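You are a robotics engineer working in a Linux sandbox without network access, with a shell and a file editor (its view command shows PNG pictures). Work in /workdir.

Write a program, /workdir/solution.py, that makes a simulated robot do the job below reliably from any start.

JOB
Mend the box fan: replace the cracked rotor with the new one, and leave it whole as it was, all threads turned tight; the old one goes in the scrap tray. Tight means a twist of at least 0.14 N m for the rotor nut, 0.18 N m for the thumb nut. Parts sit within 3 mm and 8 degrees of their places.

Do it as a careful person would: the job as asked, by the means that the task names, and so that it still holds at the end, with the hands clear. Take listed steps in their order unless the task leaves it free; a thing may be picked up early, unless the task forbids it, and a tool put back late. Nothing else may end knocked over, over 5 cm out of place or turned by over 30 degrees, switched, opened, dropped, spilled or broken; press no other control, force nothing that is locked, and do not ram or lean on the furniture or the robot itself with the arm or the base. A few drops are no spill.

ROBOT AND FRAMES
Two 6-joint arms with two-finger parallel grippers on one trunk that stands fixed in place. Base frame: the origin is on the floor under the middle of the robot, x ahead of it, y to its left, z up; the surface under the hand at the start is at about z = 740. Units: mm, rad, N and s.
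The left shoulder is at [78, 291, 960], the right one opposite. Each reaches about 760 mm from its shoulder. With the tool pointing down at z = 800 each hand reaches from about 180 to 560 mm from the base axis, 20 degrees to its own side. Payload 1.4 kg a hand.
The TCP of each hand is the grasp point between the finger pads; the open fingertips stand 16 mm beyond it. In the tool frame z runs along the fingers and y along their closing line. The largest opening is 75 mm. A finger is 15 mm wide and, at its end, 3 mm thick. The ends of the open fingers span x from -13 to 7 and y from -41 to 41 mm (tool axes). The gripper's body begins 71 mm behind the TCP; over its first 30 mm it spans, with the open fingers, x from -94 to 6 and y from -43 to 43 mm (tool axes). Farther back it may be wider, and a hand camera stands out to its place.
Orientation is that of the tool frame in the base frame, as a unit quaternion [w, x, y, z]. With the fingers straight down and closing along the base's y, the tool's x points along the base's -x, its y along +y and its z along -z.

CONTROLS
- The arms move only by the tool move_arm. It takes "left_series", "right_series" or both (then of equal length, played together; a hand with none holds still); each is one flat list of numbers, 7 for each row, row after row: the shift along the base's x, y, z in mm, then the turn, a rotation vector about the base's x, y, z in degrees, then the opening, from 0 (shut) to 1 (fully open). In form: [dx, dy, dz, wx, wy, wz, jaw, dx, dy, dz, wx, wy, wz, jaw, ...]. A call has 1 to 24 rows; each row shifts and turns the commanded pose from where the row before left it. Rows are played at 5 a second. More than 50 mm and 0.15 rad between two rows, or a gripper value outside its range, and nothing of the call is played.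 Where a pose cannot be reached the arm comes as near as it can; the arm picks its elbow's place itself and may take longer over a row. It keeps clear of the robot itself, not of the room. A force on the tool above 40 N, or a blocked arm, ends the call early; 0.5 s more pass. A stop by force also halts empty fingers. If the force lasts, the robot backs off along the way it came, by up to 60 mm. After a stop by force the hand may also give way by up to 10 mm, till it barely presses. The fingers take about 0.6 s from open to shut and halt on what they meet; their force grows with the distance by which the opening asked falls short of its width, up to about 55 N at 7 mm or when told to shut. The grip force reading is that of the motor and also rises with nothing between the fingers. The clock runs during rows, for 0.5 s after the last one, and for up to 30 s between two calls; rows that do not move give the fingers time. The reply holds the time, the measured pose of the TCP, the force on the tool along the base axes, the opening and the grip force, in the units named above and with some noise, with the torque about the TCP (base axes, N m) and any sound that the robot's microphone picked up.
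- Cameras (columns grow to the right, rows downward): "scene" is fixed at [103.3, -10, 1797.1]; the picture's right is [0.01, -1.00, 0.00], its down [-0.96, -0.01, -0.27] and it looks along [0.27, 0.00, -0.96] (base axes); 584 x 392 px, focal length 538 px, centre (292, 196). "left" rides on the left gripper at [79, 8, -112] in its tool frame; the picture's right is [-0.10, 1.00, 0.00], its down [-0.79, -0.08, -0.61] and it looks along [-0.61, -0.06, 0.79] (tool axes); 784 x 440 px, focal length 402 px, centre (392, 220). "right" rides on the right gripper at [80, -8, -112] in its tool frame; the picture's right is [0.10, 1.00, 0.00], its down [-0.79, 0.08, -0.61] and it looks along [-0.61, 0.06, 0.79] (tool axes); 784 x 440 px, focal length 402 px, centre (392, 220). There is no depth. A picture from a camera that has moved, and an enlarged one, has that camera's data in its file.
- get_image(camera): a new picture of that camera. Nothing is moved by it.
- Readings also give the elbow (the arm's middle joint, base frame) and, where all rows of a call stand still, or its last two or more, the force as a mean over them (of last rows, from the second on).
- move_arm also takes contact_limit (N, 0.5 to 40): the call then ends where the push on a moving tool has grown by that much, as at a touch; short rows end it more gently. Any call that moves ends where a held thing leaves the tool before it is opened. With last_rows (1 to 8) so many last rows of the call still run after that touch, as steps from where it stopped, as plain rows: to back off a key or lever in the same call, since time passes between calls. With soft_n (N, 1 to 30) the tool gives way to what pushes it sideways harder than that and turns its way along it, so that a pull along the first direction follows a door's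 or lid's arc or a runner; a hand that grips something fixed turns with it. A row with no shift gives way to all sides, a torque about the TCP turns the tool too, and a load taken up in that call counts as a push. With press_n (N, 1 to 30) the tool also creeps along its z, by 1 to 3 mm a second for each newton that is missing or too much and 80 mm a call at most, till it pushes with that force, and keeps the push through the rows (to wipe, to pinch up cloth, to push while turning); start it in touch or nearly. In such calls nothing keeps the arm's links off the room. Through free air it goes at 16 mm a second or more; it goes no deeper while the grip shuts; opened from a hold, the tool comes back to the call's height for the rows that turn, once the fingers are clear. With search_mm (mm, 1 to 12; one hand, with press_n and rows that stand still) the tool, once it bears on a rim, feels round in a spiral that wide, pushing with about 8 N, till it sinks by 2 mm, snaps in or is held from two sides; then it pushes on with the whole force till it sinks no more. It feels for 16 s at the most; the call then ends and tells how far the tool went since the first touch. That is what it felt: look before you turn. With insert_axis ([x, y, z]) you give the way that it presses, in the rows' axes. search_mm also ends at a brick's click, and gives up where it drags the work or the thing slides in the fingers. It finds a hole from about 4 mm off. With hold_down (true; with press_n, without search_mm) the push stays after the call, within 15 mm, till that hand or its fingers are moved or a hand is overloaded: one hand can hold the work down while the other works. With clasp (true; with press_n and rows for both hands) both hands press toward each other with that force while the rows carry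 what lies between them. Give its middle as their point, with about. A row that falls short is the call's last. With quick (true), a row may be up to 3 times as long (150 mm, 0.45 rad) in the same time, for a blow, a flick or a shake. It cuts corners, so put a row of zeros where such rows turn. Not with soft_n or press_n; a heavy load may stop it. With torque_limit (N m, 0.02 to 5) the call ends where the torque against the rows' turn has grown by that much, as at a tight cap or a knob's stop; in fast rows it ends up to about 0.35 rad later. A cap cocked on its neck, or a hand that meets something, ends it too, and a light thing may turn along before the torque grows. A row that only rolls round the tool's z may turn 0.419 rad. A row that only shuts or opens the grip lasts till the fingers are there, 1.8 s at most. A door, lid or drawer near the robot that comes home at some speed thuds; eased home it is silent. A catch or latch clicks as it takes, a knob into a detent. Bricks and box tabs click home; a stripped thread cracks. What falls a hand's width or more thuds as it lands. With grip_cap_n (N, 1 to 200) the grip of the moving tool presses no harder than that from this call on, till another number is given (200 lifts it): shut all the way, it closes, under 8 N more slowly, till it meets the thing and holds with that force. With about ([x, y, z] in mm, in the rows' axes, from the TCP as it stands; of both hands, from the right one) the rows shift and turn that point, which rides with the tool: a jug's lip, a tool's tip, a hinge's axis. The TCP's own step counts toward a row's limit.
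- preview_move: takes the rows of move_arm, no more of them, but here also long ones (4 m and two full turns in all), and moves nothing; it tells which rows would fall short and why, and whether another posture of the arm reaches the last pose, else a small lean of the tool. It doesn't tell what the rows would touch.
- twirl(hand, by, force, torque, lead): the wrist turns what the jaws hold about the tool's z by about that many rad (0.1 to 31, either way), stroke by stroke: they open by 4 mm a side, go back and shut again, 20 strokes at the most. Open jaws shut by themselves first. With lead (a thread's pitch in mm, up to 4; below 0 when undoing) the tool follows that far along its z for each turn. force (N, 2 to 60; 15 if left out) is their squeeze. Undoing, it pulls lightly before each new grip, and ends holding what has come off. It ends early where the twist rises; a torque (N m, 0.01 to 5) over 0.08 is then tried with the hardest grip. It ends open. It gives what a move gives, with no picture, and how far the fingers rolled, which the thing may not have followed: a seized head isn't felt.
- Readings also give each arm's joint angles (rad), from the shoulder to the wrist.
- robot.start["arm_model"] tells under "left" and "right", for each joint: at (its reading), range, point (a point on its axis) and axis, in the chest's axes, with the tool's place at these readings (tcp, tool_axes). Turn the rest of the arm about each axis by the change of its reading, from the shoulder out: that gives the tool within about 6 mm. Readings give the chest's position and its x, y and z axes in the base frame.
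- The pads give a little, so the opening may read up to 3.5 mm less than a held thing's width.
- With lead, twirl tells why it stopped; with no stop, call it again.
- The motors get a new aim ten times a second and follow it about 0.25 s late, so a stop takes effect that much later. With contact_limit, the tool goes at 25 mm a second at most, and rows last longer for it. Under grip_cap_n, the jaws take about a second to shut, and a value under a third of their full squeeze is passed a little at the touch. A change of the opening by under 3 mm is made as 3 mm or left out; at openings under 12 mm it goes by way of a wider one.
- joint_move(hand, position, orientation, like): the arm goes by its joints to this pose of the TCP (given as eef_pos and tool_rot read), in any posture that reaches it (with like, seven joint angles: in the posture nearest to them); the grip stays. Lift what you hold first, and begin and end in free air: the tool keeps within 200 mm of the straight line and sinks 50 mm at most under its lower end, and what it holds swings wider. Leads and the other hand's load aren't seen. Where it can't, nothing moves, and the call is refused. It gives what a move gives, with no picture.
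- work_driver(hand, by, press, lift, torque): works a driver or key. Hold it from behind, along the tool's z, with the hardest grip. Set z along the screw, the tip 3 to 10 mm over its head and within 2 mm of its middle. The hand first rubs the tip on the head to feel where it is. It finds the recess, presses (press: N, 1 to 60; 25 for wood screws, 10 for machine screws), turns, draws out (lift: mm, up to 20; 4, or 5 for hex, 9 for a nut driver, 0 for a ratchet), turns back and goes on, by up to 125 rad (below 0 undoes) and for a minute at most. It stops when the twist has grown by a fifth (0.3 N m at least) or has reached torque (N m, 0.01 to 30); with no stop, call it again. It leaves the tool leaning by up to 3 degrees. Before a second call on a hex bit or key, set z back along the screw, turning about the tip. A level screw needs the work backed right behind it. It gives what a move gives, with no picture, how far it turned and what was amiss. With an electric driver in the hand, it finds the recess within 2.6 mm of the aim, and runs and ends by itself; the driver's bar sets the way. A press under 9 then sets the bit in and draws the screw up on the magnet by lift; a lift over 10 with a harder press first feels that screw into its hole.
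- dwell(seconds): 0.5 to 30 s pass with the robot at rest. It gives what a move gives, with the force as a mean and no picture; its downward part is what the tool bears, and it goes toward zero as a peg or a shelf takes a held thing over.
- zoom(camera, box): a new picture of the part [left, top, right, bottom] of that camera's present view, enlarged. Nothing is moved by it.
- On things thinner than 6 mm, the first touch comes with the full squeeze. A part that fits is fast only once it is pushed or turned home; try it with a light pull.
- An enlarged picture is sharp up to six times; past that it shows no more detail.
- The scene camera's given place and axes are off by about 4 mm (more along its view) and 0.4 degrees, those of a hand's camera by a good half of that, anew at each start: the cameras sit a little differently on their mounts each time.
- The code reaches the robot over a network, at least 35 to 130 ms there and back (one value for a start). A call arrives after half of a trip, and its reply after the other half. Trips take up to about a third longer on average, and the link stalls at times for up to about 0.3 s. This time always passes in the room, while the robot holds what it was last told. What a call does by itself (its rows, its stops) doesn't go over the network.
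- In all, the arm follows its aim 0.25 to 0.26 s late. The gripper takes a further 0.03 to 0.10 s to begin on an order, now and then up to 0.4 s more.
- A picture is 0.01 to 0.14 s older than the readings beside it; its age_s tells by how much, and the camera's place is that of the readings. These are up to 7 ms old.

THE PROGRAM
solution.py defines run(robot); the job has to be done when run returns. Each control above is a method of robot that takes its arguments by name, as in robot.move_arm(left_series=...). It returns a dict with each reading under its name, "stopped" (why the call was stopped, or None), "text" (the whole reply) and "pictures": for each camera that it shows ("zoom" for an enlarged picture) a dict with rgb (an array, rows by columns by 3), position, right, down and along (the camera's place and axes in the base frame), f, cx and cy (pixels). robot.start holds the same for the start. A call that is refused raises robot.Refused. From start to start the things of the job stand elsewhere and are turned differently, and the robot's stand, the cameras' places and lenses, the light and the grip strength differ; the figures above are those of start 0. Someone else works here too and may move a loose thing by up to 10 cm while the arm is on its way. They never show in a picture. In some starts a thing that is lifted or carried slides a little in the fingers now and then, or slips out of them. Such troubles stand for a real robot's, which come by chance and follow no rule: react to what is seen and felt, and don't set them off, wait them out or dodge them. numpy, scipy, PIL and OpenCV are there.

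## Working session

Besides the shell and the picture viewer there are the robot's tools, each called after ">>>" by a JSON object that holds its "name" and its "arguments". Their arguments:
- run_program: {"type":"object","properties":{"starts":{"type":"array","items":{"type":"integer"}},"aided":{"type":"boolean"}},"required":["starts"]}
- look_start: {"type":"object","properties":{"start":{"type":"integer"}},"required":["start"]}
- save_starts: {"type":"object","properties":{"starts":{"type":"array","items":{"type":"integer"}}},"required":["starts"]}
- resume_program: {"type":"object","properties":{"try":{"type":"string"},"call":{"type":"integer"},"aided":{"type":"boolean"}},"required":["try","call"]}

Start 0 reads:
t: 0.0
left_eef_pos: [292.5, 162.5, 981.4]
left_tool_rot: [0.003, 0.002, 1.0, 0.0]
left_wrist_force: [0.2, 0.3, -0.2]
left_wrist_torque: [-0.02, -0.03, -0.02]
left_opening: 74.9
left_grasp_force: 0.0
left_joint angles: [0.463, 0.134, 0.0, 1.676, 1.328, 1.573, 0.459]
left_elbow: [109.8, 275.0, 1222.1]
right_eef_pos: [307.5, -132.0, 1003.9]
right_tool_rot: [0.001, -0.001, 1.0, 0.001]
right_wrist_force: [-1.0, 0.0, -0.9]
right_wrist_torque: [-0.01, -0.01, 0.03]
right_opening: 74.9
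right_grasp_force: 0.1
right_joint angles: [0.524, 0.25, 0.0, 1.449, 1.44, 1.571, 0.52]
right_elbow: [134.1, -256.9, 1215.9]
chest position: [0.2, -0.1, 960.0]
chest axes: [[1.0, -0.0002, 0.0], [0.0002, 1.0, 0.0], [0.0, 0.0, 1.0]]
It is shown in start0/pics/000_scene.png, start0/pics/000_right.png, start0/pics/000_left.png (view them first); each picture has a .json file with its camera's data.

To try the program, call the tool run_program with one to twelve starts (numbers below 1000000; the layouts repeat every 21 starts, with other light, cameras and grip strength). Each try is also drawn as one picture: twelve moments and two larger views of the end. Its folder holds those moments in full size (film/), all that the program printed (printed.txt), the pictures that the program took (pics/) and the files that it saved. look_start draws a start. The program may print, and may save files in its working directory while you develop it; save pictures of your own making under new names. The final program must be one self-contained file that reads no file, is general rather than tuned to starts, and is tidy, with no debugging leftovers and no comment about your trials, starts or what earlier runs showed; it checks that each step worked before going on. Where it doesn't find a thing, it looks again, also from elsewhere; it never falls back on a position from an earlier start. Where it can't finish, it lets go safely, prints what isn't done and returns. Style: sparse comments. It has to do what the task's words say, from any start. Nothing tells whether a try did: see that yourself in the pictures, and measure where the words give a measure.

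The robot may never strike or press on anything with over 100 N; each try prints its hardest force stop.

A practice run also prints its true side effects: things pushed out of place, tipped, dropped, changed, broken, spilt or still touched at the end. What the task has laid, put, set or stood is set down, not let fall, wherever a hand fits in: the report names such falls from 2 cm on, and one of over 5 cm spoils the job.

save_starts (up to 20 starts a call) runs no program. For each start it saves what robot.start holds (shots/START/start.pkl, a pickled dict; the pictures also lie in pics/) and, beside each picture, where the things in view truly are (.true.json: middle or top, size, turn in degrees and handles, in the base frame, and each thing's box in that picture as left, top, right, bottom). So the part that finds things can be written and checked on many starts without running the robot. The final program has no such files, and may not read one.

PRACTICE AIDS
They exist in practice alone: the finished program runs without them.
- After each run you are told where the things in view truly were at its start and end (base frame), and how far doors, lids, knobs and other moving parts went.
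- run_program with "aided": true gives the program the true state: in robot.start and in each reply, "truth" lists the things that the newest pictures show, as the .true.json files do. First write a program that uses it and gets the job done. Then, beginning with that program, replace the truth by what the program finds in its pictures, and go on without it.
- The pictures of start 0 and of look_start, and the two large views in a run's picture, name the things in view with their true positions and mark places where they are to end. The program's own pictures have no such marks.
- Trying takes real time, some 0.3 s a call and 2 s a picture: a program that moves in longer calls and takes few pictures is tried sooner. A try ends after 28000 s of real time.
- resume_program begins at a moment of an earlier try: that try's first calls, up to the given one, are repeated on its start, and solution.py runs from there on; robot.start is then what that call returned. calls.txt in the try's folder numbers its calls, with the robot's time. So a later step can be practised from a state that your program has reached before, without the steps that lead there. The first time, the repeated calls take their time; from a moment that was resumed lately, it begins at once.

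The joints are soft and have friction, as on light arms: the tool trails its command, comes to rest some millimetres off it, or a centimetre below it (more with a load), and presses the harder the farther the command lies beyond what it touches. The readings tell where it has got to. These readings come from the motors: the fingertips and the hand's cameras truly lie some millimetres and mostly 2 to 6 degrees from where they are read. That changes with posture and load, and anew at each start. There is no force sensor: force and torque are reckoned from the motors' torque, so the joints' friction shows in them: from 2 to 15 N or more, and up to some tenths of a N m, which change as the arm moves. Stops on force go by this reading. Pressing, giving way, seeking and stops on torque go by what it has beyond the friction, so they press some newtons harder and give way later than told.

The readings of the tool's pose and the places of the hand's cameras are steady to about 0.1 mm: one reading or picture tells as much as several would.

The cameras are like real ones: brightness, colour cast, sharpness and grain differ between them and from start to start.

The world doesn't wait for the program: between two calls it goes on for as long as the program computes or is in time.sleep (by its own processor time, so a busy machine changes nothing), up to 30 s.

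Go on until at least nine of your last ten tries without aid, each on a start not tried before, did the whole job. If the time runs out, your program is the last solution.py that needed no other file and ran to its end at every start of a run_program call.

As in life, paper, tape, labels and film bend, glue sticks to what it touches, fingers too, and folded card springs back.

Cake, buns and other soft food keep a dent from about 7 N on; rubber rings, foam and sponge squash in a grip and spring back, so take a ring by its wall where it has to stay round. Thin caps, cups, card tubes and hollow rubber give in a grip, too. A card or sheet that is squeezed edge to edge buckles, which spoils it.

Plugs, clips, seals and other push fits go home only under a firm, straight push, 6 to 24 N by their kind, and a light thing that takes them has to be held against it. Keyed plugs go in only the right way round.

```bash
cd /workdir; ls -laR . | head -50; cat start0/pics/*.json; nproc; free -g; python3 --version
```

```text
.:
total 16
drwxr-xr-x  4 agent agent 4096 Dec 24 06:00 .
drwxr-xr-x 22 root  root  4096 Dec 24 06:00 ..
drwxr-xr-x  2 agent agent 4096 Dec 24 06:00 pics
drwxr-xr-x  3 agent agent 4096 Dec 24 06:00 start0

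./pics:
total 8
drwxr-xr-x 2 agent agent 4096 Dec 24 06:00 .
drwxr-xr-x 4 agent agent 4096 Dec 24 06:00 ..

./start0:
total 12
drwxr-xr-x 3 agent agent 4096 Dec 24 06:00 .
drwxr-xr-x 4 agent agent 4096 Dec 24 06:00 ..
drwxr-xr-x 2 agent agent 4096 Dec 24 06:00 pics

./start0/pics:
total 1404
drwxr-xr-x 2 agent agent   4096 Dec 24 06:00 .
drwxr-xr-x 3 agent agent   4096 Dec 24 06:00 ..
-rw-r--r-- 1 agent agent    197 Jan  1  1970 000_left.json
-rw-r--r-- 1 agent agent 545189 Jan  1  1970 000_left.png
-rw-r--r-- 1 agent agent    198 Jan  1  1970 000_right.json
-rw-r--r-- 1 agent agent 535193 Jan  1  1970 000_right.png
-rw-r--r-- 1 agent agent    193 Jan  1  1970 000_scene.json
-rw-r--r-- 1 agent agent 329875 Jan  1  1970 000_scene.png
{"position": [212.1, 169.8, 1092.1], "right": [0.101, 0.9949, -0.0014], "down": [0.7839, -0.0786, 0.6158], "along": [0.6126, -0.0633, -0.7879], "f": 401.7, "cx": 392.0, "cy": 220.0, "age_s": 0.133}{"position": [227.8, -140.3, 1114.6], "right": [-0.0992, 0.9951, -0.0002], "down": [0.7855, 0.0785, 0.6138], "along": [0.6109, 0.0607, -0.7894], "f": 401.7, "cx": 392.0, "cy": 220.0, "age_s": 0.129}{"position": [103.3, -10.0, 1797.1], "right": [0.0064, -1.0, 0.0], "down": [-0.9619, -0.0062, -0.2733], "along": [0.2733, 0.0018, -0.9619], "f": 538.5, "cx": 292.0, "cy": 196.0, "age_s": 0.119}2
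               total        used        free      shared  buff/cache   available
Mem:               3           0           3           0           0           3
Swap:              0           0           0
Python 3.13.15
```

View /workdir/start0/pics/000_scene.png

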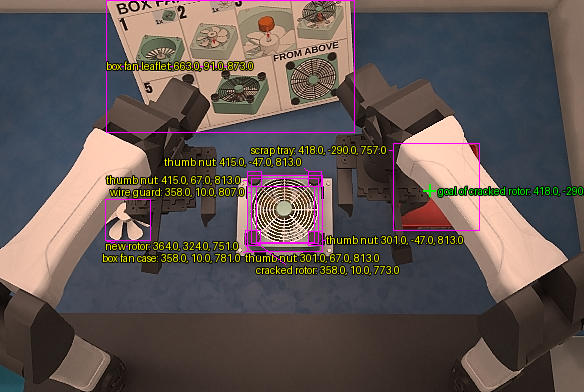

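View /workdir/start0/pics/000_right.png

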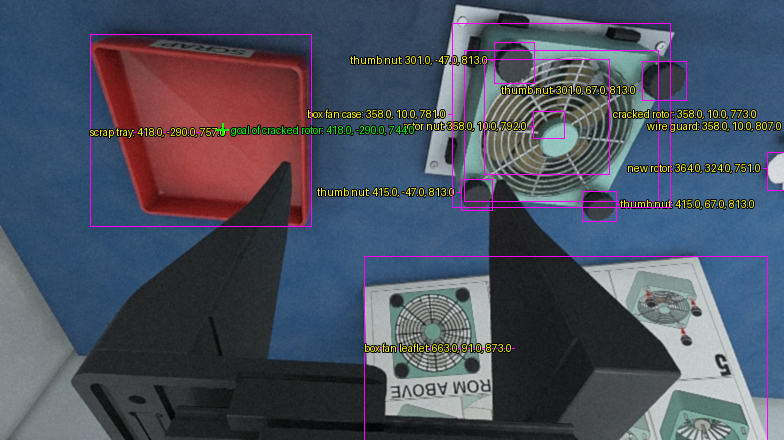

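View /workdir/start0/pics/000_left.png

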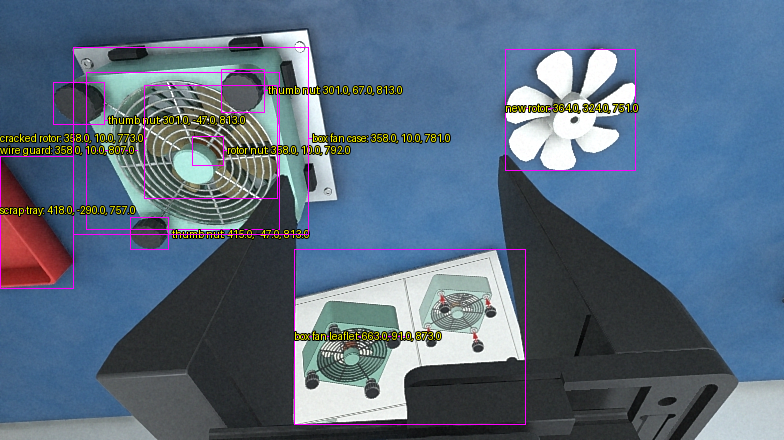

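>>> {"name": "save_starts", "arguments": {"starts": [0,1,2,3,4,5,6,7,8,9,10,11,12,13,14,15,16,17,18,19]}}

```text
shots/0: start.pkl, pics/000_scene.true.json, pics/000_right.true.json, pics/000_left.true.json
shots/1: start.pkl, pics/000_scene.true.json, pics/000_right.true.json, pics/000_left.true.json
shots/2: start.pkl, pics/000_scene.true.json, pics/000_right.true.json, pics/000_left.true.json
shots/3: start.pkl, pics/000_scene.true.json, pics/000_right.true.json, pics/000_left.true.json
shots/4: start.pkl, pics/000_scene.true.json, pics/000_right.true.json, pics/000_left.true.json
shots/5: start.pkl, pics/000_scene.true.json, pics/000_right.true.json, pics/000_left.true.json
shots/6: start.pkl, pics/000_scene.true.json, pics/000_right.true.json, pics/000_left.true.json
shots/7: start.pkl, pics/000_scene.true.json, pics/000_right.true.json, pics/000_left.true.json
shots/8: start.pkl, pics/000_scene.true.json, pics/000_right.true.json, pics/000_left.true.json
shots/9: start.pkl, pics/000_scene.true.json, pics/000_right.true.json, pics/000_left.true.json
shots/10: start.pkl, pics/000_scene.true.json, pics/000_right.true.json, pics/000_left.true.json
shots/11: start.pkl, pics/000_scene.true.json, pics/000_right.true.json, pics/000_left.true.json
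shots/12: start.pkl, pics/000_scene.true.json, pics/000_right.true.json, pics/000_left.true.json
shots/13: start.pkl, pics/000_scene.true.json, pics/000_right.true.json, pics/000_left.true.json
shots/14: start.pkl, pics/000_scene.true.json, pics/000_right.true.json, pics/000_left.true.json
shots/15: start.pkl, pics/000_scene.true.json, pics/000_right.true.json, pics/000_left.true.json
shots/16: start.pkl, pics/000_scene.true.json, pics/000_right.true.json, pics/000_left.true.json
shots/17: start.pkl, pics/000_scene.true.json, pics/000_right.true.json, pics/000_left.true.json
shots/18: start.pkl, pics/000_scene.true.json, pics/000_right.true.json, pics/000_left.true.json
shots/19: start.pkl, pics/000_scene.true.json, pics/000_right.true.json, pics/000_left.true.json
```

>>> {"name": "save_starts", "arguments": {"starts": [20,21,22,23,24,25,26,27,28,29,30,31,32,33,34,35,36,37,38,39]}}

```text
shots/20: start.pkl, pics/000_scene.true.json, pics/000_right.true.json, pics/000_left.true.json
shots/21: start.pkl, pics/000_scene.true.json, pics/000_right.true.json, pics/000_left.true.json
shots/22: start.pkl, pics/000_scene.true.json, pics/000_right.true.json, pics/000_left.true.json
shots/23: start.pkl, pics/000_scene.true.json, pics/000_right.true.json, pics/000_left.true.json
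shots/24: start.pkl, pics/000_scene.true.json, pics/000_right.true.json, pics/000_left.true.json
shots/25: start.pkl, pics/000_scene.true.json, pics/000_right.true.json, pics/000_left.true.json
shots/26: start.pkl, pics/000_scene.true.json, pics/000_right.true.json, pics/000_left.true.json
shots/27: start.pkl, pics/000_scene.true.json, pics/000_right.true.json, pics/000_left.true.json
shots/28: start.pkl, pics/000_scene.true.json, pics/000_right.true.json, pics/000_left.true.json
shots/29: start.pkl, pics/000_scene.true.json, pics/000_right.true.json, pics/000_left.true.json
shots/30: start.pkl, pics/000_scene.true.json, pics/000_right.true.json, pics/000_left.true.json
shots/31: start.pkl, pics/000_scene.true.json, pics/000_right.true.json, pics/000_left.true.json
shots/32: start.pkl, pics/000_scene.true.json, pics/000_right.true.json, pics/000_left.true.json
shots/33: start.pkl, pics/000_scene.true.json, pics/000_right.true.json, pics/000_left.true.json
shots/34: start.pkl, pics/000_scene.true.json, pics/000_right.true.json, pics/000_left.true.json
shots/35: start.pkl, pics/000_scene.true.json, pics/000_right.true.json, pics/000_left.true.json
shots/36: start.pkl, pics/000_scene.true.json, pics/000_right.true.json, pics/000_left.true.json
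shots/37: start.pkl, pics/000_scene.true.json, pics/000_right.true.json, pics/000_left.true.json
shots/38: start.pkl, pics/000_scene.true.json, pics/000_right.true.json, pics/000_left.true.json
shots/39: start.pkl, pics/000_scene.true.json, pics/000_right.true.json, pics/000_left.true.json
```

```bash
cd /workdir; ls -R shots/0; cat shots/0/pics/000_scene.true.json; echo; cat shots/0/pics/000_left.true.json; python3 -c "
import pickle
d=pickle.load(open('shots/0/start.pkl','rb'))
for k,v in d.items():
    if k!='pictures': print(k,':',v)
print({c:{k:(v if k!='rgb' else v.shape) for k,v in p.items()} for c,p in d['pictures'].items()})
"; pip list 2>/dev/null
```

```text
shots/0:
pics
start.pkl

shots/0/pics:
000_left.json
000_left.png
000_left.true.json
000_right.json
000_right.png
000_right.true.json
000_scene.json
000_scene.png
000_scene.true.json
{"time_s": 0.0, "things": [{"name": "new rotor", "centre": [364.0, 324.0, 751.0], "size": [114.0, 114.0, 22.0], "yaw": -42.0, "tilt": 0, "foot_top_z": [740.0, 762.0], "box": [105, 199, 150, 240]}, {"name": "wire guard", "centre": [358.0, 10.0, 807.0], "size": [131.0, 131.0, 14.0], "yaw": -90.0, "tilt": 0, "foot_top_z": [799.0, 814.0], "box": [251, 178, 318, 243]}, {"name": "rotor nut", "centre": [358.0, 10.0, 792.0], "size": [27.0, 27.0, 15.0], "yaw": -90.0, "tilt": 0, "foot_top_z": [784.0, 799.0]}, {"name": "thumb nut", "centre": [301.0, 67.0, 813.0], "size": [25.0, 25.0, 20.0], "yaw": -90.0, "tilt": 0, "foot_top_z": [803.0, 823.0], "box": [245, 230, 260, 245]}, {"name": "thumb nut", "centre": [415.0, 67.0, 813.0], "size": [25.0, 25.0, 20.0], "yaw": -90.0, "tilt": 0, "foot_top_z": [803.0, 823.0], "box": [247, 171, 261, 186]}, {"name": "thumb nut", "centre": [301.0, -47.0, 813.0], "size": [25.0, 25.0, 20.0], "yaw": -90.0, "tilt":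 0, "foot_top_z": [803.0, 823.0], "box": [308, 231, 322, 245]}, {"name": "thumb nut", "centre": [415.0, -47.0, 813.0], "size": [25.0, 25.0, 20.0], "yaw": -90.0, "tilt": 0, "foot_top_z": [803.0, 823.0], "box": [308, 171, 321, 186]}, {"name": "cracked rotor", "centre": [358.0, 10.0, 773.0], "size": [114.0, 114.0, 22.0], "yaw": -90.0, "tilt": 0, "foot_top_z": [762.0, 784.0], "box": [256, 186, 314, 242]}, {"name": "scrap tray", "top": [418.0, -290.0, 744.0], "size": [160.0, 160.0], "yaw": -90.0}, {"name": "box fan case", "centre": [358.0, 10.0, 781.0], "size": [140.0, 140.0, 67.0], "yaw": -90.0, "tilt": 0, "foot_top_z": [748.0, 815.0], "box": [247, 175, 322, 251]}, {"name": "scrap tray", "centre": [418.0, -290.0, 757.0], "size": [170.0, 170.0, 35.0], "yaw": -90.0, "tilt": 0, "foot_top_z": [740.0, 775.0], "box": [393, 143, 479, 230]}, {"name": "box fan leaflet", "centre": [663.0, 91.0, 873.0], "size": [420.0, 193.0, 265.0], "yaw": -76.0, "tilt": 0, "foot_top_z": [740.0, 1005.0], "box": [106, 0, 354, 132]}]}
{"time_s": 0.0, "things": [{"name": "new rotor", "centre": [364.0, 324.0, 751.0], "size": [114.0, 114.0, 22.0], "yaw": -42.0, "tilt": 0, "foot_top_z": [740.0, 762.0], "box": [505, 49, 635, 170]}, {"name": "wire guard", "centre": [358.0, 10.0, 807.0], "size": [131.0, 131.0, 14.0], "yaw": -90.0, "tilt": 0, "foot_top_z": [799.0, 814.0], "box": [86, 72, 279, 229]}, {"name": "rotor nut", "centre": [358.0, 10.0, 792.0], "size": [27.0, 27.0, 15.0], "yaw": -90.0, "tilt": 0, "foot_top_z": [784.0, 799.0], "box": [192, 136, 223, 165]}, {"name": "thumb nut", "centre": [301.0, 67.0, 813.0], "size": [25.0, 25.0, 20.0], "yaw": -90.0, "tilt": 0, "foot_top_z": [803.0, 823.0], "box": [221, 69, 264, 112]}, {"name": "thumb nut", "centre": [415.0, 67.0, 813.0], "size": [25.0, 25.0, 20.0], "yaw":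 -90.0, "tilt": 0, "foot_top_z": [803.0, 823.0]}, {"name": "thumb nut", "centre": [301.0, -47.0, 813.0], "size": [25.0, 25.0, 20.0], "yaw": -90.0, "tilt": 0, "foot_top_z": [803.0, 823.0], "box": [53, 82, 104, 124]}, {"name": "thumb nut", "centre": [415.0, -47.0, 813.0], "size": [25.0, 25.0, 20.0], "yaw": -90.0, "tilt": 0, "foot_top_z": [803.0, 823.0], "box": [130, 217, 168, 249]}, {"name": "cracked rotor", "centre": [358.0, 10.0, 773.0], "size": [114.0, 114.0, 22.0], "yaw": -90.0, "tilt": 0, "foot_top_z": [762.0, 784.0], "box": [144, 85, 277, 198]}, {"name": "scrap tray", "top": [418.0, -290.0, 744.0], "size": [160.0, 160.0], "yaw": -90.0}, {"name": "box fan case", "centre": [358.0, 10.0, 781.0], "size": [140.0, 140.0, 67.0], "yaw": -90.0, "tilt": 0, "foot_top_z": [748.0, 815.0], "box": [73, 47, 308, 234]}, {"name": "scrap tray", "centre": [418.0, -290.0, 757.0], "size": [170.0, 170.0, 35.0], "yaw": -90.0, "tilt": 0, "foot_top_z": [740.0, 775.0], "box": [0, 156, 73, 288]}, {"name": "box fan leaflet", "centre": [663.0, 91.0, 873.0], "size": [420.0, 193.0, 265.0], "yaw": -76.0, "tilt": 0, "foot_top_z": [740.0, 1005.0], "box": [294, 249, 525, 424]}]}stopped : None
text : t: 0.0
left_eef_pos: [292.5, 162.5, 981.4]
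left_tool_rot: [0.003, 0.002, 1.0, 0.0]
left_wrist_force: [0.2, 0.3, -0.2]
left_wrist_torque: [-0.02, -0.03, -0.02]
left_opening: 74.9
left_grasp_force: 0.0
left_joint angles: [0.463, 0.134, 0.0, 1.676, 1.328, 1.573, 0.459]
left_elbow: [109.8, 275.0, 1222.1]
right_eef_pos: [307.5, -132.0, 1003.9]
right_tool_rot: [0.001, -0.001, 1.0, 0.001]
right_wrist_force: [-1.0, 0.0, -0.9]
right_wrist_torque: [-0.01, -0.01, 0.03]
right_opening: 74.9
right_grasp_force: 0.1
right_joint angles: [0.524, 0.25, 0.0, 1.449, 1.44, 1.571, 0.52]
right_elbow: [134.1, -256.9, 1215.9]
chest position: [0.2, -0.1, 960.0]
chest axes: [[1.0, -0.0002, 0.0], [0.0002, 1.0, 0.0], [0.0, 0.0, 1.0]]
t : 0.0
left_eef_pos : [292.5, 162.5, 981.4]
left_tool_rot : [0.003, 0.002, 1.0, 0.0]
left_wrist_force : [0.2, 0.3, -0.2]
left_wrist_torque : [-0.02, -0.03, -0.02]
left_opening : 74.9
left_grasp_force : 0.0
left_joint angles : [0.463, 0.134, 0.0, 1.676, 1.328, 1.573, 0.459]
left_elbow : [109.8, 275.0, 1222.1]
right_eef_pos : [307.5, -132.0, 1003.9]
right_tool_rot : [0.001, -0.001, 1.0, 0.001]
right_wrist_force : [-1.0, 0.0, -0.9]
right_wrist_torque : [-0.01, -0.01, 0.03]
right_opening : 74.9
right_grasp_force : 0.1
right_joint angles : [0.524, 0.25, 0.0, 1.449, 1.44, 1.571, 0.52]
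right_elbow : [134.1, -256.9, 1215.9]
chest position : [0.2, -0.1, 960.0]
chest axes : [[1.0, -0.0002, 0.0], [0.0002, 1.0, 0.0], [0.0, 0.0, 1.0]]
arm_model : {'left': {'at': [0.46181, 0.13422, 0.0, 1.67534, 1.32732, 1.57219, 0.45902], 'range': [[-2.58309, 3.01942], [-1.53589, 2.05949], [0.0, 0.0], [0.03491, 3.05433], [-1.53589, 1.53589], [0.03491, 3.10669], [-2.05949, 2.05949]], 'point': [[60.0, 300.0, -40.9], [77.9, 291.1, 0.0], [77.9, 291.1, 0.0], [109.5, 275.3, 261.6], [335.4, 162.9, 262.0], [371.0, 145.2, 188.1], [335.8, 162.8, 152.7]], 'axis': [[0.0, 0.0, -1.0], [0.4455, 0.8953, 0.0], [0.0, 0.0, 0.0], [0.4455, 0.8953, 0.0], [0.4455, 0.8953, 0.0], [0.8953, -0.4455, 0.0046], [-0.0047, 0.0008, 1.0]], 'slides': [False, False, False, False, False, False, False], 'tcp': [292.5, 162.8, 21.5], 'tool_axes': [[-1.0, 0.0028, -0.0047], [0.0028, 1.0, -0.0008], [0.0047, -0.0008, -1.0]]}, 'right': {'at': [0.52342, 0.24941, 0.0, 1.44897, 1.44025, 1.5708, 0.52098], 'range': [[-2.58309, 3.01942], [-1.53589, 2.05949], [0.0, 0.0], [0.03491, 3.05433], [-1.53589, 1.53589], [0.03491, 3.10669], [-2.05949, 2.05949]], 'point': [[60.0, -300.0, -40.9], [77.3, -290.0, 0.0], [77.3, -290.0, 0.0], [133.8, -257.4, 255.8], [350.8, -132.1, 284.1], [385.2, -112.3, 210.2], [351.1, -132.0, 174.8]], 'axis': [[0.0, 0.0, 1.0], [-0.4999, 0.8661, 0.0], [0.0, 0.0, 0.0], [-0.4999, 0.8661, 0.0], [-0.4999, 0.8661, 0.0], [-0.8661, -0.4999, -0.0027], [0.0024, 0.0013, -1.0]], 'slides': [False, False, False, False, False, False, False], 'tcp': [307.4, -131.9, 43.7], 'tool_axes': [[-1.0, -0.0025, -0.0024], [-0.0025, 1.0, 0.0013], [0.0024, 0.0013, -1.0]]}}
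{'scene': {'position': array([ 103.3,  -10. , 1797.1]), 'right': array([ 0.0064, -1.    ,  0.    ]), 'down': array([-0.9619, -0.0062, -0.2733]), 'along': array([ 0.2733,  0.0018, -0.9619]), 'f': 538.5, 'cx': 292.0, 'cy': 196.0, 'age_s': 0.119, 'rgb': (392, 584, 3)}, 'right': {'position': array([ 227.8, -140.3, 1114.6]), 'right': array([-9.920e-02,  9.951e-01, -2.000e-04]), 'down': array([0.7855, 0.0785, 0.6138]), 'along': array([ 0.6109,  0.0607, -0.7894]), 'f': 401.7, 'cx': 392.0, 'cy': 220.0, 'age_s': 0.129, 'rgb': (440, 784, 3)}, 'left': {'position': array([ 212.1,  169.8, 1092.1]), 'right': array([ 0.101 ,  0.9949, -0.0014]), 'down': array([ 0.7839, -0.0786,  0.6158]), 'along': array([ 0.6126, -0.0633, -0.7879]), 'f': 401.7, 'cx': 392.0, 'cy': 220.0, 'age_s': 0.133, 'rgb': (440, 784, 3)}}
```

```bash
cd /workdir; mkdir -p view; python3 -c "
import pickle, numpy as np
from PIL import Image, ImageDraw
for part,rng in enumerate([range(0,12),range(12,24)]):
    W=Image.new('RGB',(584*3,392*4))
    for i,s in enumerate(rng):
        d=pickle.load(open(f'shots/{s}/start.pkl','rb'))
        im=Image.fromarray(d['pictures']['scene']['rgb']); ImageDraw.Draw(im).text((5,5),str(s),fill=(255,255,0))
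        W.paste(im,((i%3)*584,(i//3)*392))
    W.save(f'view/scenes{part}.png')
"
```

```text
(no output)
```

View /workdir/view/scenes0.png

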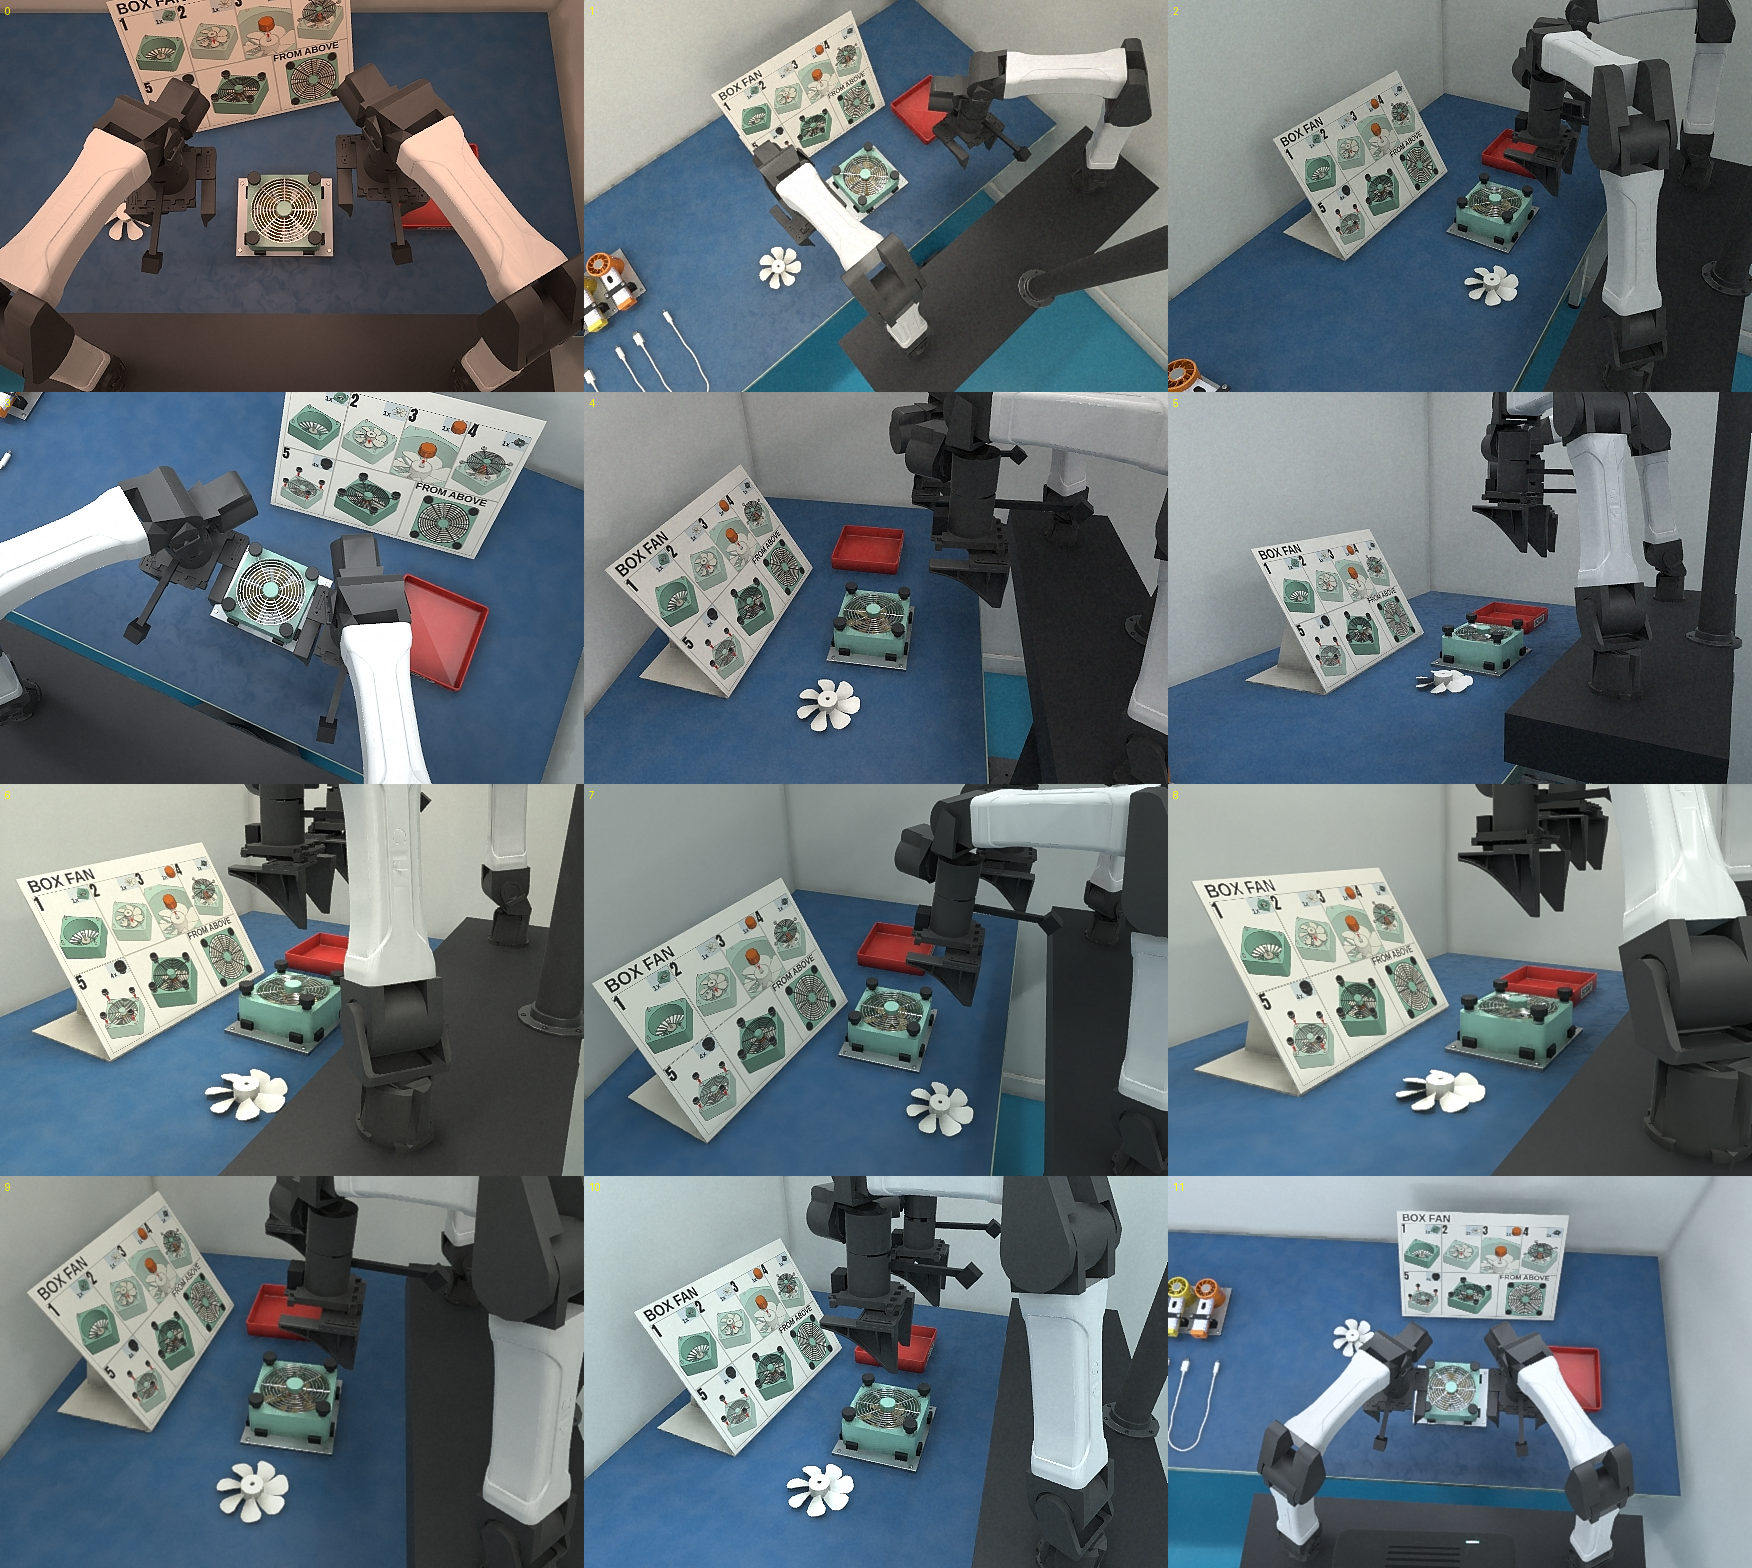

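```bash
cd /workdir; python3 -c "
import json,pickle
for s in range(0,40):
    T={}
    for c in ['scene','left','right']:
        for t in json.load(open(f'shots/{s}/pics/000_{c}.true.json'))['things']:
            k=(t['name'],tuple(t.get('centre',t.get('top'))))
            T[k]=t
    d=pickle.load(open(f'shots/{s}/start.pkl','rb'))
    out=[]
    nn=0
    for (n,c),t in T.items():
        if n=='thumb nut': nn+=1; tn=t; continue
        if 'top' in t or n in('wire guard','cracked rotor','rotor nut'): continue
        out.append(f\"{n[-7:]} {[int(x) for x in c]} {[int(x) for x in t['size']]} y{t['yaw']:.0f}\")
    print(s,nn,' | '.join(sorted(out)))
"; python3 -c "import numpy,scipy,cv2,PIL;print(numpy.__version__,scipy.__version__,cv2.__version__,PIL.__version__)"; python3 -c "import matplotlib"
```

```text
0 4 an case [358, 10, 781] [140, 140, 67] y-90 | ap tray [418, -290, 757] [170, 170, 35] y-90 | leaflet [663, 91, 873] [420, 193, 265] y-76 | w rotor [364, 324, 751] [114, 114, 22] y-42
1 4 an case [458, 110, 781] [140, 140, 67] y-90 | ap tray [518, -190, 757] [170, 170, 35] y-90 | leaflet [726, 103, 873] [420, 193, 265] y-92 | w rotor [418, 445, 751] [114, 114, 22] y-68
2 4 an case [458, -90, 781] [140, 140, 67] y-90 | ap tray [518, -390, 757] [170, 170, 35] y-90 | w rotor [368, 110, 751] [114, 114, 22] y-25
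3 4 an case [408, 10, 781] [140, 140, 67] y-90 | ap tray [468, -290, 757] [170, 170, 35] y-90 | leaflet [709, -99, 873] [420, 193, 265] y-82 | w rotor [481, 230, 751] [114, 114, 22] y-29
4 4 an case [458, -40, 781] [140, 140, 67] y-90 | ap tray [518, -340, 757] [170, 170, 35] y-90 | w rotor [509, 155, 751] [114, 114, 22] y42
5 4 an case [408, -40, 781] [140, 140, 67] y-90 | ap tray [468, -340, 757] [170, 170, 35] y-90 | w rotor [416, 127, 751] [114, 114, 22] y66
6 4 an case [358, -40, 781] [140, 140, 67] y-90 | ap tray [418, -340, 757] [170, 170, 35] y-90 | leaflet [623, 3, 873] [420, 193, 265] y-92 | w rotor [302, 187, 751] [114, 114, 22] y84
7 4 an case [458, 10, 781] [140, 140, 67] y-90 | ap tray [518, -290, 757] [170, 170, 35] y-90 | leaflet [717, 123, 873] [420, 193, 265] y-103 | w rotor [327, 175, 751] [114, 114, 22] y84
8 4 an case [358, -90, 781] [140, 140, 67] y-90 | ap tray [418, -390, 757] [170, 170, 35] y-90 | leaflet [629, 19, 873] [420, 193, 265] y-86 | w rotor [370, 128, 751] [114, 114, 22] y-102
9 4 an case [358, -40, 781] [140, 140, 67] y-90 | ap tray [418, -340, 757] [170, 170, 35] y-90 | leaflet [675, -164, 873] [420, 193, 265] y-96 | w rotor [394, 146, 751] [114, 114, 22] y110
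10 4 an case [358, 10, 781] [140, 140, 67] y-90 | ap tray [418, -290, 757] [170, 170, 35] y-90 | leaflet [674, -60, 873] [420, 193, 265] y-97 | w rotor [425, 189, 751] [114, 114, 22] y64
11 4 an case [458, 10, 781] [140, 140, 67] y-90 | ap tray [518, -290, 757] [170, 170, 35] y-90 | w rotor [610, 287, 751] [114, 114, 22] y-78
12 4 an case [358, 110, 781] [140, 140, 67] y-90 | ap tray [418, -190, 757] [170, 170, 35] y-90 | leaflet [662, 3, 873] [420, 193, 265] y-89 | w rotor [367, 334, 751] [114, 114, 22] y116
13 4 an case [358, -40, 781] [140, 140, 67] y-90 | ap tray [418, -340, 757] [170, 170, 35] y-90 | leaflet [584, 11, 873] [420, 193, 265] y-86 | w rotor [364, 128, 751] [114, 114, 22] y141
14 4 an case [408, 60, 781] [140, 140, 67] y-90 | ap tray [468, -240, 757] [170, 170, 35] y-90 | leaflet [677, 78, 873] [420, 193, 265] y-89 | w rotor [323, 263, 751] [114, 114, 22] y-16
15 4 an case [458, -40, 781] [140, 140, 67] y-90 | ap tray [518, -340, 757] [170, 170, 35] y-90 | w rotor [523, 147, 751] [114, 114, 22] y-35
16 4 an case [358, -40, 781] [140, 140, 67] y-90 | ap tray [418, -340, 757] [170, 170, 35] y-90 | leaflet [646, 35, 873] [420, 193, 265] y-90 | w rotor [350, 169, 751] [114, 114, 22] y-150
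17 4 an case [408, 110, 781] [140, 140, 67] y-90 | ap tray [468, -190, 757] [170, 170, 35] y-90 | leaflet [710, 83, 873] [420, 193, 265] y-92 | w rotor [503, 279, 751] [114, 114, 22] y80
18 4 an case [458, -90, 781] [140, 140, 67] y-90 | ap tray [518, -390, 757] [170, 170, 35] y-90 | w rotor [381, 89, 751] [114, 114, 22] y-142
19 4 an case [358, 60, 781] [140, 140, 67] y-90 | ap tray [418, -240, 757] [170, 170, 35] y-90 | leaflet [656, -43, 873] [420, 193, 265] y-94 | w rotor [363, 256, 751] [114, 114, 22] y-137
20 4 an case [458, 10, 781] [140, 140, 67] y-90 | ap tray [518, -290, 757] [170, 170, 35] y-90 | w rotor [487, 184, 751] [114, 114, 22] y-91
21 4 an case [358, 10, 781] [140, 140, 67] y-90 | ap tray [418, -290, 757] [170, 170, 35] y-90 | leaflet [663, 91, 873] [420, 193, 265] y-76 | w rotor [364, 324, 751] [114, 114, 22] y-42
22 4 an case [458, 110, 781] [140, 140, 67] y-90 | ap tray [518, -190, 757] [170, 170, 35] y-90 | w rotor [418, 445, 751] [114, 114, 22] y-68
23 4 an case [458, -90, 781] [140, 140, 67] y-90 | ap tray [518, -390, 757] [170, 170, 35] y-90 | w rotor [368, 110, 751] [114, 114, 22] y-25
24 4 an case [408, 10, 781] [140, 140, 67] y-90 | ap tray [468, -290, 757] [170, 170, 35] y-90 | leaflet [709, -99, 873] [420, 193, 265] y-82 | w rotor [481, 230, 751] [114, 114, 22] y-29
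25 4 an case [458, -40, 781] [140, 140, 67] y-90 | ap tray [518, -340, 757] [170, 170, 35] y-90 | w rotor [509, 155, 751] [114, 114, 22] y42
26 4 an case [408, -40, 781] [140, 140, 67] y-90 | ap tray [468, -340, 757] [170, 170, 35] y-90 | w rotor [416, 127, 751] [114, 114, 22] y66
27 4 an case [358, -40, 781] [140, 140, 67] y-90 | ap tray [418, -340, 757] [170, 170, 35] y-90 | leaflet [623, 3, 873] [420, 193, 265] y-92 | w rotor [302, 187, 751] [114, 114, 22] y84
28 4 an case [458, 10, 781] [140, 140, 67] y-90 | ap tray [518, -290, 757] [170, 170, 35] y-90 | leaflet [717, 123, 873] [420, 193, 265] y-103 | w rotor [327, 175, 751] [114, 114, 22] y84
29 4 an case [358, -90, 781] [140, 140, 67] y-90 | ap tray [418, -390, 757] [170, 170, 35] y-90 | leaflet [629, 19, 873] [420, 193, 265] y-86 | w rotor [370, 128, 751] [114, 114, 22] y-102
30 4 an case [358, -40, 781] [140, 140, 67] y-90 | ap tray [418, -340, 757] [170, 170, 35] y-90 | leaflet [675, -164, 873] [420, 193, 265] y-96 | w rotor [394, 146, 751] [114, 114, 22] y110
31 4 an case [358, 10, 781] [140, 140, 67] y-90 | ap tray [418, -290, 757] [170, 170, 35] y-90 | leaflet [674, -60, 873] [420, 193, 265] y-97 | w rotor [425, 189, 751] [114, 114, 22] y64
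32 4 an case [458, 10, 781] [140, 140, 67] y-90 | ap tray [518, -290, 757] [170, 170, 35] y-90 | w rotor [610, 287, 751] [114, 114, 22] y-78
33 4 an case [358, 110, 781] [140, 140, 67] y-90 | ap tray [418, -190, 757] [170, 170, 35] y-90 | leaflet [662, 3, 873] [420, 193, 265] y-89 | w rotor [367, 334, 751] [114, 114, 22] y116
34 4 an case [358, -40, 781] [140, 140, 67] y-90 | ap tray [418, -340, 757] [170, 170, 35] y-90 | leaflet [584, 11, 873] [420, 193, 265] y-86 | w rotor [364, 128, 751] [114, 114, 22] y141
35 4 an case [408, 60, 781] [140, 140, 67] y-90 | ap tray [468, -240, 757] [170, 170, 35] y-90 | leaflet [677, 78, 873] [420, 193, 265] y-89 | w rotor [323, 263, 751] [114, 114, 22] y-16
36 4 an case [458, -40, 781] [140, 140, 67] y-90 | ap tray [518, -340, 757] [170, 170, 35] y-90 | w rotor [523, 147, 751] [114, 114, 22] y-35
37 4 an case [358, -40, 781] [140, 140, 67] y-90 | ap tray [418, -340, 757] [170, 170, 35] y-90 | leaflet [646, 35, 873] [420, 193, 265] y-90 | w rotor [350, 169, 751] [114, 114, 22] y-150
38 4 an case [408, 110, 781] [140, 140, 67] y-90 | ap tray [468, -190, 757] [170, 170, 35] y-90 | w rotor [503, 279, 751] [114, 114, 22] y80
39 4 an case [458, -90, 781] [140, 140, 67] y-90 | ap tray [518, -390, 757] [170, 170, 35] y-90 | w rotor [381, 89, 751] [114, 114, 22] y-142
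2.3.5 1.16.1 4.12.0 12.3.0Traceback (most recent call last):
  File "<string>", line 1, in <module>
    import matplotlib
ModuleNotFoundError: No module named 'matplotlib'
```

```bash
cd /workdir; cat > solution.py <<'EOF'
import numpy as np
from PIL import Image
def run(robot):
    print(robot.start['truth'])
    print([m for m in dir(robot) if not m.startswith('_')])
    for i,box in enumerate([[270,0,420,100],[400,0,550,100],[270,60,420,160],[400,70,550,170],[200,140,350,260]]):
        r=robot.zoom(camera='scene',box=box)
        print(r['text'], {k:(v if k!='rgb' else v.shape) for k,v in r['pictures']['zoom'].items()})
    r=robot.zoom(camera='left',box=[0,0,392,220])
    print(r.keys())
    r=robot.move_arm(left_series=[0,0,-10,0,0,0,1])
    print(r['text'], r['pictures'].keys())
    r=robot.preview_move(left_series=[0,0,-10,0,0,0,1])
    print(r)
EOF
```

```text
(no output)
```

>>> {"name": "run_program", "arguments": {"starts": [3], "aided": true}}

```text
start 3: the program ran to its end; ended at 1 s after 8 calls; force stops 0; side effects: none; picture: runs/003_start3/film.png
truly, at the start (base frame, mm): new rotor middle [481.0, 230.0, 751.0], turned -29.0 degrees; wire guard middle [408.0, 10.0, 807.0], turned -90.0 degrees; rotor nut middle [408.0, 10.0, 792.0], turned -90.0 degrees; thumb nut middle [351.0, 67.0, 813.0], turned -90.0 degrees; thumb nut middle [465.0, 67.0, 813.0], turned -90.0 degrees; thumb nut middle [351.0, -47.0, 813.0], turned -90.0 degrees; thumb nut middle [465.0, -47.0, 813.0], turned -90.0 degrees; cracked rotor middle [408.0, 10.0, 773.0], turned -90.0 degrees; scrap tray top [468.0, -290.0, 744.0], turned -90.0 degrees; box fan case middle [408.0, 10.0, 781.0], turned -90.0 degrees; scrap tray middle [468.0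, -290.0, 757.0], turned -90.0 degrees; box fan leaflet middle [709.0, -99.0, 873.0], turned -82.0 degrees
truly, at the end (base frame, mm): new rotor middle [481.0, 230.0, 751.0], turned -29.0 degrees; wire guard middle [408.0, 10.0, 807.0], turned -90.0 degrees; rotor nut middle [408.0, 10.0, 792.0], turned -90.0 degrees; thumb nut middle [351.0, 67.0, 813.0], turned -90.0 degrees; thumb nut middle [465.0, 67.0, 813.0], turned -90.0 degrees; thumb nut middle [351.0, -47.0, 813.0], turned -90.0 degrees; thumb nut middle [465.0, -47.0, 813.0], turned -90.0 degrees; cracked rotor middle [408.0, 10.0, 773.0], turned -90.0 degrees; scrap tray top [468.0, -290.0, 744.0], turned -90.0 degrees; box fan case middle [408.0, 10.0, 781.0], turned -90.0 degrees; scrap tray middle [468.0, -290.0, 757.0], turned -90.0 degrees; box fan leaflet middle [709.0, -99.0, 873.0], turned -82.0 degrees
, 971.3]
left_tool_rot: [0.001, 0.002, 1.0, 0.001]
left_wrist_force: [2.8, -1.7, 1.9]
left_wrist_torque: [0.0, 0.05, -0.03]
left_opening: 75.0
left_grasp_force: 0.0
left_joint angles: [0.588, 0.358, 0.0, 1.435, 1.347, 1.574, 0.585]
left_elbow: [154.1, 237.0, 1207.0]
right_eef_pos: [300.6, -145.6, 981.3]
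right_tool_rot: [0.001, -0.001, 1.0, 0.003]
right_wrist_force: [0.7, 0.5, 0.4]
right_wrist_torque: [0.0, 0.03, 0.05]
right_opening: 75.0
right_grasp_force: 0.2
right_joint angles: [0.496, 0.194, 0.0, 1.607, 1.339, 1.567, 0.494]
right_elbow: [122.2, -265.8, 1219.0]
left joints allow a turn about the tool's z of: [2.793, -1.396]
chest position: [-0.2, 0.1, 960.0]
chest axes: [[1.0, 0.0, 0.0], [0.0, 1.0, 0.0], [0.0, 0.0, 1.0]] dict_keys([])
{'stopped': None, 'text': 'every row is in reach', 'every row is in reach': '', 'truth': [{'name': 'new rotor', 'centre': [481.0, 230.0, 751.0], 'size': [114.0, 114.0, 22.0], 'yaw': -29.0, 'tilt': 0, 'foot_top_z': [740.0, 762.0]}, {'name': 'wire guard', 'centre': [408.0, 10.0, 807.0], 'size': [131.0, 131.0, 14.0], 'yaw': -90.0, 'tilt': 0, 'foot_top_z': [799.0, 814.0]}, {'name': 'rotor nut', 'centre': [408.0, 10.0, 792.0], 'size': [27.0, 27.0, 15.0], 'yaw': -90.0, 'tilt': 0, 'foot_top_z': [784.0, 799.0]}, {'name': 'thumb nut', 'centre': [351.0, 67.0, 813.0], 'size': [25.0, 25.0, 20.0], 'yaw': -90.0, 'tilt': 0, 'foot_top_z': [803.0, 823.0]}, {'name': 'thumb nut', 'centre': [465.0, 67.0, 813.0], 'size': [25.0, 25.0, 20.0], 'yaw': -90.0, 'tilt': 0, 'foot_top_z': [803.0, 823.0]}, {'name': 'thumb nut', 'centre': [351.0, -47.0, 813.0], 'size': [25.0, 25.0, 20.0], 'yaw': -90.0, 'tilt': 0, 'foot_top_z': [803.0, 823.0]}, {'name': 'thumb nut', 'centre': [465.0, -47.0, 813.0], 'size': [25.0, 25.0, 20.0], 'yaw': -90.0, 'tilt': 0, 'foot_top_z': [803.0, 823.0]}, {'name': 'cracked rotor', 'centre': [408.0, 10.0, 773.0], 'size': [114.0, 114.0, 22.0], 'yaw': -90.0, 'tilt': 0, 'foot_top_z': [762.0, 784.0]}, {'name': 'scrap tray', 'top': [468.0, -290.0, 744.0], 'size': [160.0, 160.0], 'yaw': -90.0}, {'name': 'box fan case', 'centre': [408.0, 10.0, 781.0], 'size':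 [140.0, 140.0, 67.0], 'yaw': -90.0, 'tilt': 0, 'foot_top_z': [748.0, 815.0]}, {'name': 'scrap tray', 'centre': [468.0, -290.0, 757.0], 'size': [170.0, 170.0, 35.0], 'yaw': -90.0, 'tilt': 0, 'foot_top_z': [740.0, 775.0]}, {'name': 'box fan leaflet', 'centre': [709.0, -99.0, 873.0], 'size': [420.0, 193.0, 265.0], 'yaw': -82.0, 'tilt': 0, 'foot_top_z': [740.0, 1005.0]}], 'pictures': {}}
```

```bash
cd /workdir; ls -R runs/003_start3; cat runs/003_start3/calls.txt; cut -c1-400 runs/003_start3/printed.txt | head -60
```

```text
runs/003_start3:
calls.txt
film
film.png
pics
printed.txt
solution.py

runs/003_start3/film:
00_0s.png
01_0s.png
02_0s.png
03_0s.png
04_0s.png
05_0s.png
06_1s.png
07_1s.png
08_1s.png
09_1s.png
10_1s.png
11_1s.png

runs/003_start3/pics:
000_left.json
000_left.png
000_right.json
000_right.png
000_scene.json
000_scene.png
001_zoom.json
001_zoom.png
002_zoom.json
002_zoom.png
003_zoom.json
003_zoom.png
004_zoom.json
004_zoom.png
005_zoom.json
005_zoom.png
006_zoom.json
006_zoom.png
1 0.1 s zoom
2 0.1 s zoom
3 0.2 s zoom
4 0.3 s zoom
5 0.3 s zoom
6 0.4 s zoom
7 1.2 s move_arm
8 1.3 s preview_move
[{'name': 'new rotor', 'centre': [481.0, 230.0, 751.0], 'size': [114.0, 114.0, 22.0], 'yaw': -29.0, 'tilt': 0, 'foot_top_z': [740.0, 762.0]}, {'name': 'wire guard', 'centre': [408.0, 10.0, 807.0], 'size': [131.0, 131.0, 14.0], 'yaw': -90.0, 'tilt': 0, 'foot_top_z': [799.0, 814.0]}, {'name': 'rotor nut', 'centre': [408.0, 10.0, 792.0], 'size': [27.0, 27.0, 15.0], 'yaw': -90.0, 'tilt': 0, 'foot_top_
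['Refused', 'start']
3.89 times; it has an f, cx and cy of its own {'position': array([ 203.1, -125. , 1770.9]), 'right': array([ 0.4104, -0.9119,  0.    ]), 'down': array([-0.882 , -0.3969, -0.2542]), 'along': array([ 0.2318,  0.1043, -0.9672]), 'f': 2096.6, 'cx': 85.7, 'cy': 763.1, 'age_s': 0.056, 'rgb': (392, 584, 3)}
3.89 times; it has an f, cx and cy of its own {'position': array([ 203.1, -125. , 1770.9]), 'right': array([ 0.4104, -0.9119,  0.    ]), 'down': array([-0.882 , -0.3969, -0.2542]), 'along': array([ 0.2318,  0.1043, -0.9672]), 'f': 2096.6, 'cx': -420.5, 'cy': 763.1, 'age_s': 0.026, 'rgb': (392, 584, 3)}
3.89 times; it has an f, cx and cy of its own {'position': array([ 203.1, -125. , 1770.9]), 'right': array([ 0.4104, -0.9119,  0.    ]), 'down': array([-0.882 , -0.3969, -0.2542]), 'along': array([ 0.2318,  0.1043, -0.9672]), 'f': 2096.6, 'cx': 85.7, 'cy': 530.8, 'age_s': 0.029, 'rgb': (392, 584, 3)}
3.89 times; it has an f, cx and cy of its own {'position': array([ 203.1, -125. , 1770.9]), 'right': array([ 0.4104, -0.9119,  0.    ]), 'down': array([-0.882 , -0.3969, -0.2542]), 'along': array([ 0.2318,  0.1043, -0.9672]), 'f': 2096.6, 'cx': -420.5, 'cy': 491.9, 'age_s': 0.056, 'rgb': (392, 584, 3)}
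3.27 times; it has an f, cx and cy of its own {'position': array([ 203.1, -125. , 1770.9]), 'right': array([ 0.4104, -0.9119,  0.    ]), 'down': array([-0.882 , -0.3969, -0.2542]), 'along': array([ 0.2318,  0.1043, -0.9672]), 'f': 1759.1, 'cx': 347.5, 'cy': 182.9, 'age_s': 0.026, 'rgb': (392, 584, 3)}
dict_keys(['stopped', 'text', '2.00 times; it has an f, cx and cy of its own', 'truth', 'pictures'])
t: 1.2
left_eef_pos: [319.6, 97.9, 971.3]
left_tool_rot: [0.001, 0.002, 1.0, 0.001]
left_wrist_force: [2.8, -1.7, 1.9]
left_wrist_torque: [0.0, 0.05, -0.03]
left_opening: 75.0
left_grasp_force: 0.0
left_joint angles: [0.588, 0.358, 0.0, 1.435, 1.347, 1.574, 0.585]
left_elbow: [154.1, 237.0, 1207.0]
right_eef_pos: [300.6, -145.6, 981.3]
right_tool_rot: [0.001, -0.001, 1.0, 0.003]
right_wrist_force: [0.7, 0.5, 0.4]
right_wrist_torque: [0.0, 0.03, 0.05]
right_opening: 75.0
right_grasp_force: 0.2
right_joint angles: [0.496, 0.194, 0.0, 1.607, 1.339, 1.567, 0.494]
right_elbow: [122.2, -265.8, 1219.0]
left joints allow a turn about the tool's z of: [2.793, -1.396]
chest position: [-0.2, 0.1, 960.0]
chest axes: [[1.0, 0.0, 0.0], [0.0, 1.0, 0.0], [0.0, 0.0, 1.0]] dict_keys([])
{'stopped': None, 'text': 'every row is in reach', 'every row is in reach': '', 'truth': [{'name': 'new rotor', 'centre': [481.0, 230.0, 751.0], 'size': [114.0, 114.0, 22.0], 'yaw': -29.0, 'tilt': 0, 'foot_top_z': [740.0, 762.0]}, {'name': 'wire guard', 'centre': [408.0, 10.0, 807.0], 'size': [131.0, 131.0, 14.0], 'yaw': -90.0, 'tilt': 0, 'foot_top_z': [799.0, 814.0]}, {'name': 'rotor nut', 'centr
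```

```bash
cd /workdir; cat > mont.py <<'EOF'
import sys
from PIL import Image, ImageDraw
out,cols,scale=sys.argv[1],int(sys.argv[2]),float(sys.argv[3])
fs=sys.argv[4:]
ims=[Image.open(f).convert('RGB') for f in fs]
w=int(max(i.width for i in ims)*scale);h=int(max(i.height for i in ims)*scale)
W=Image.new('RGB',(w*cols,h*((len(ims)+cols-1)//cols)))
for k,(i,f) in enumerate(zip(ims,fs)):
    i=i.resize((int(i.width*scale),int(i.height*scale)),Image.LANCZOS)
    ImageDraw.Draw(i).text((4,4),'/'.join(f.split('/')[-3:]).replace('/pics','').replace('.png',''),fill=(255,255,0))
    W.paste(i,((k%cols)*w,(k//cols)*h))
W.save(out)
EOF
python3 mont.py view/a.png 2 1 runs/003_start3/pics/00[1-6]_zoom.png
```

```text
(no output)
```

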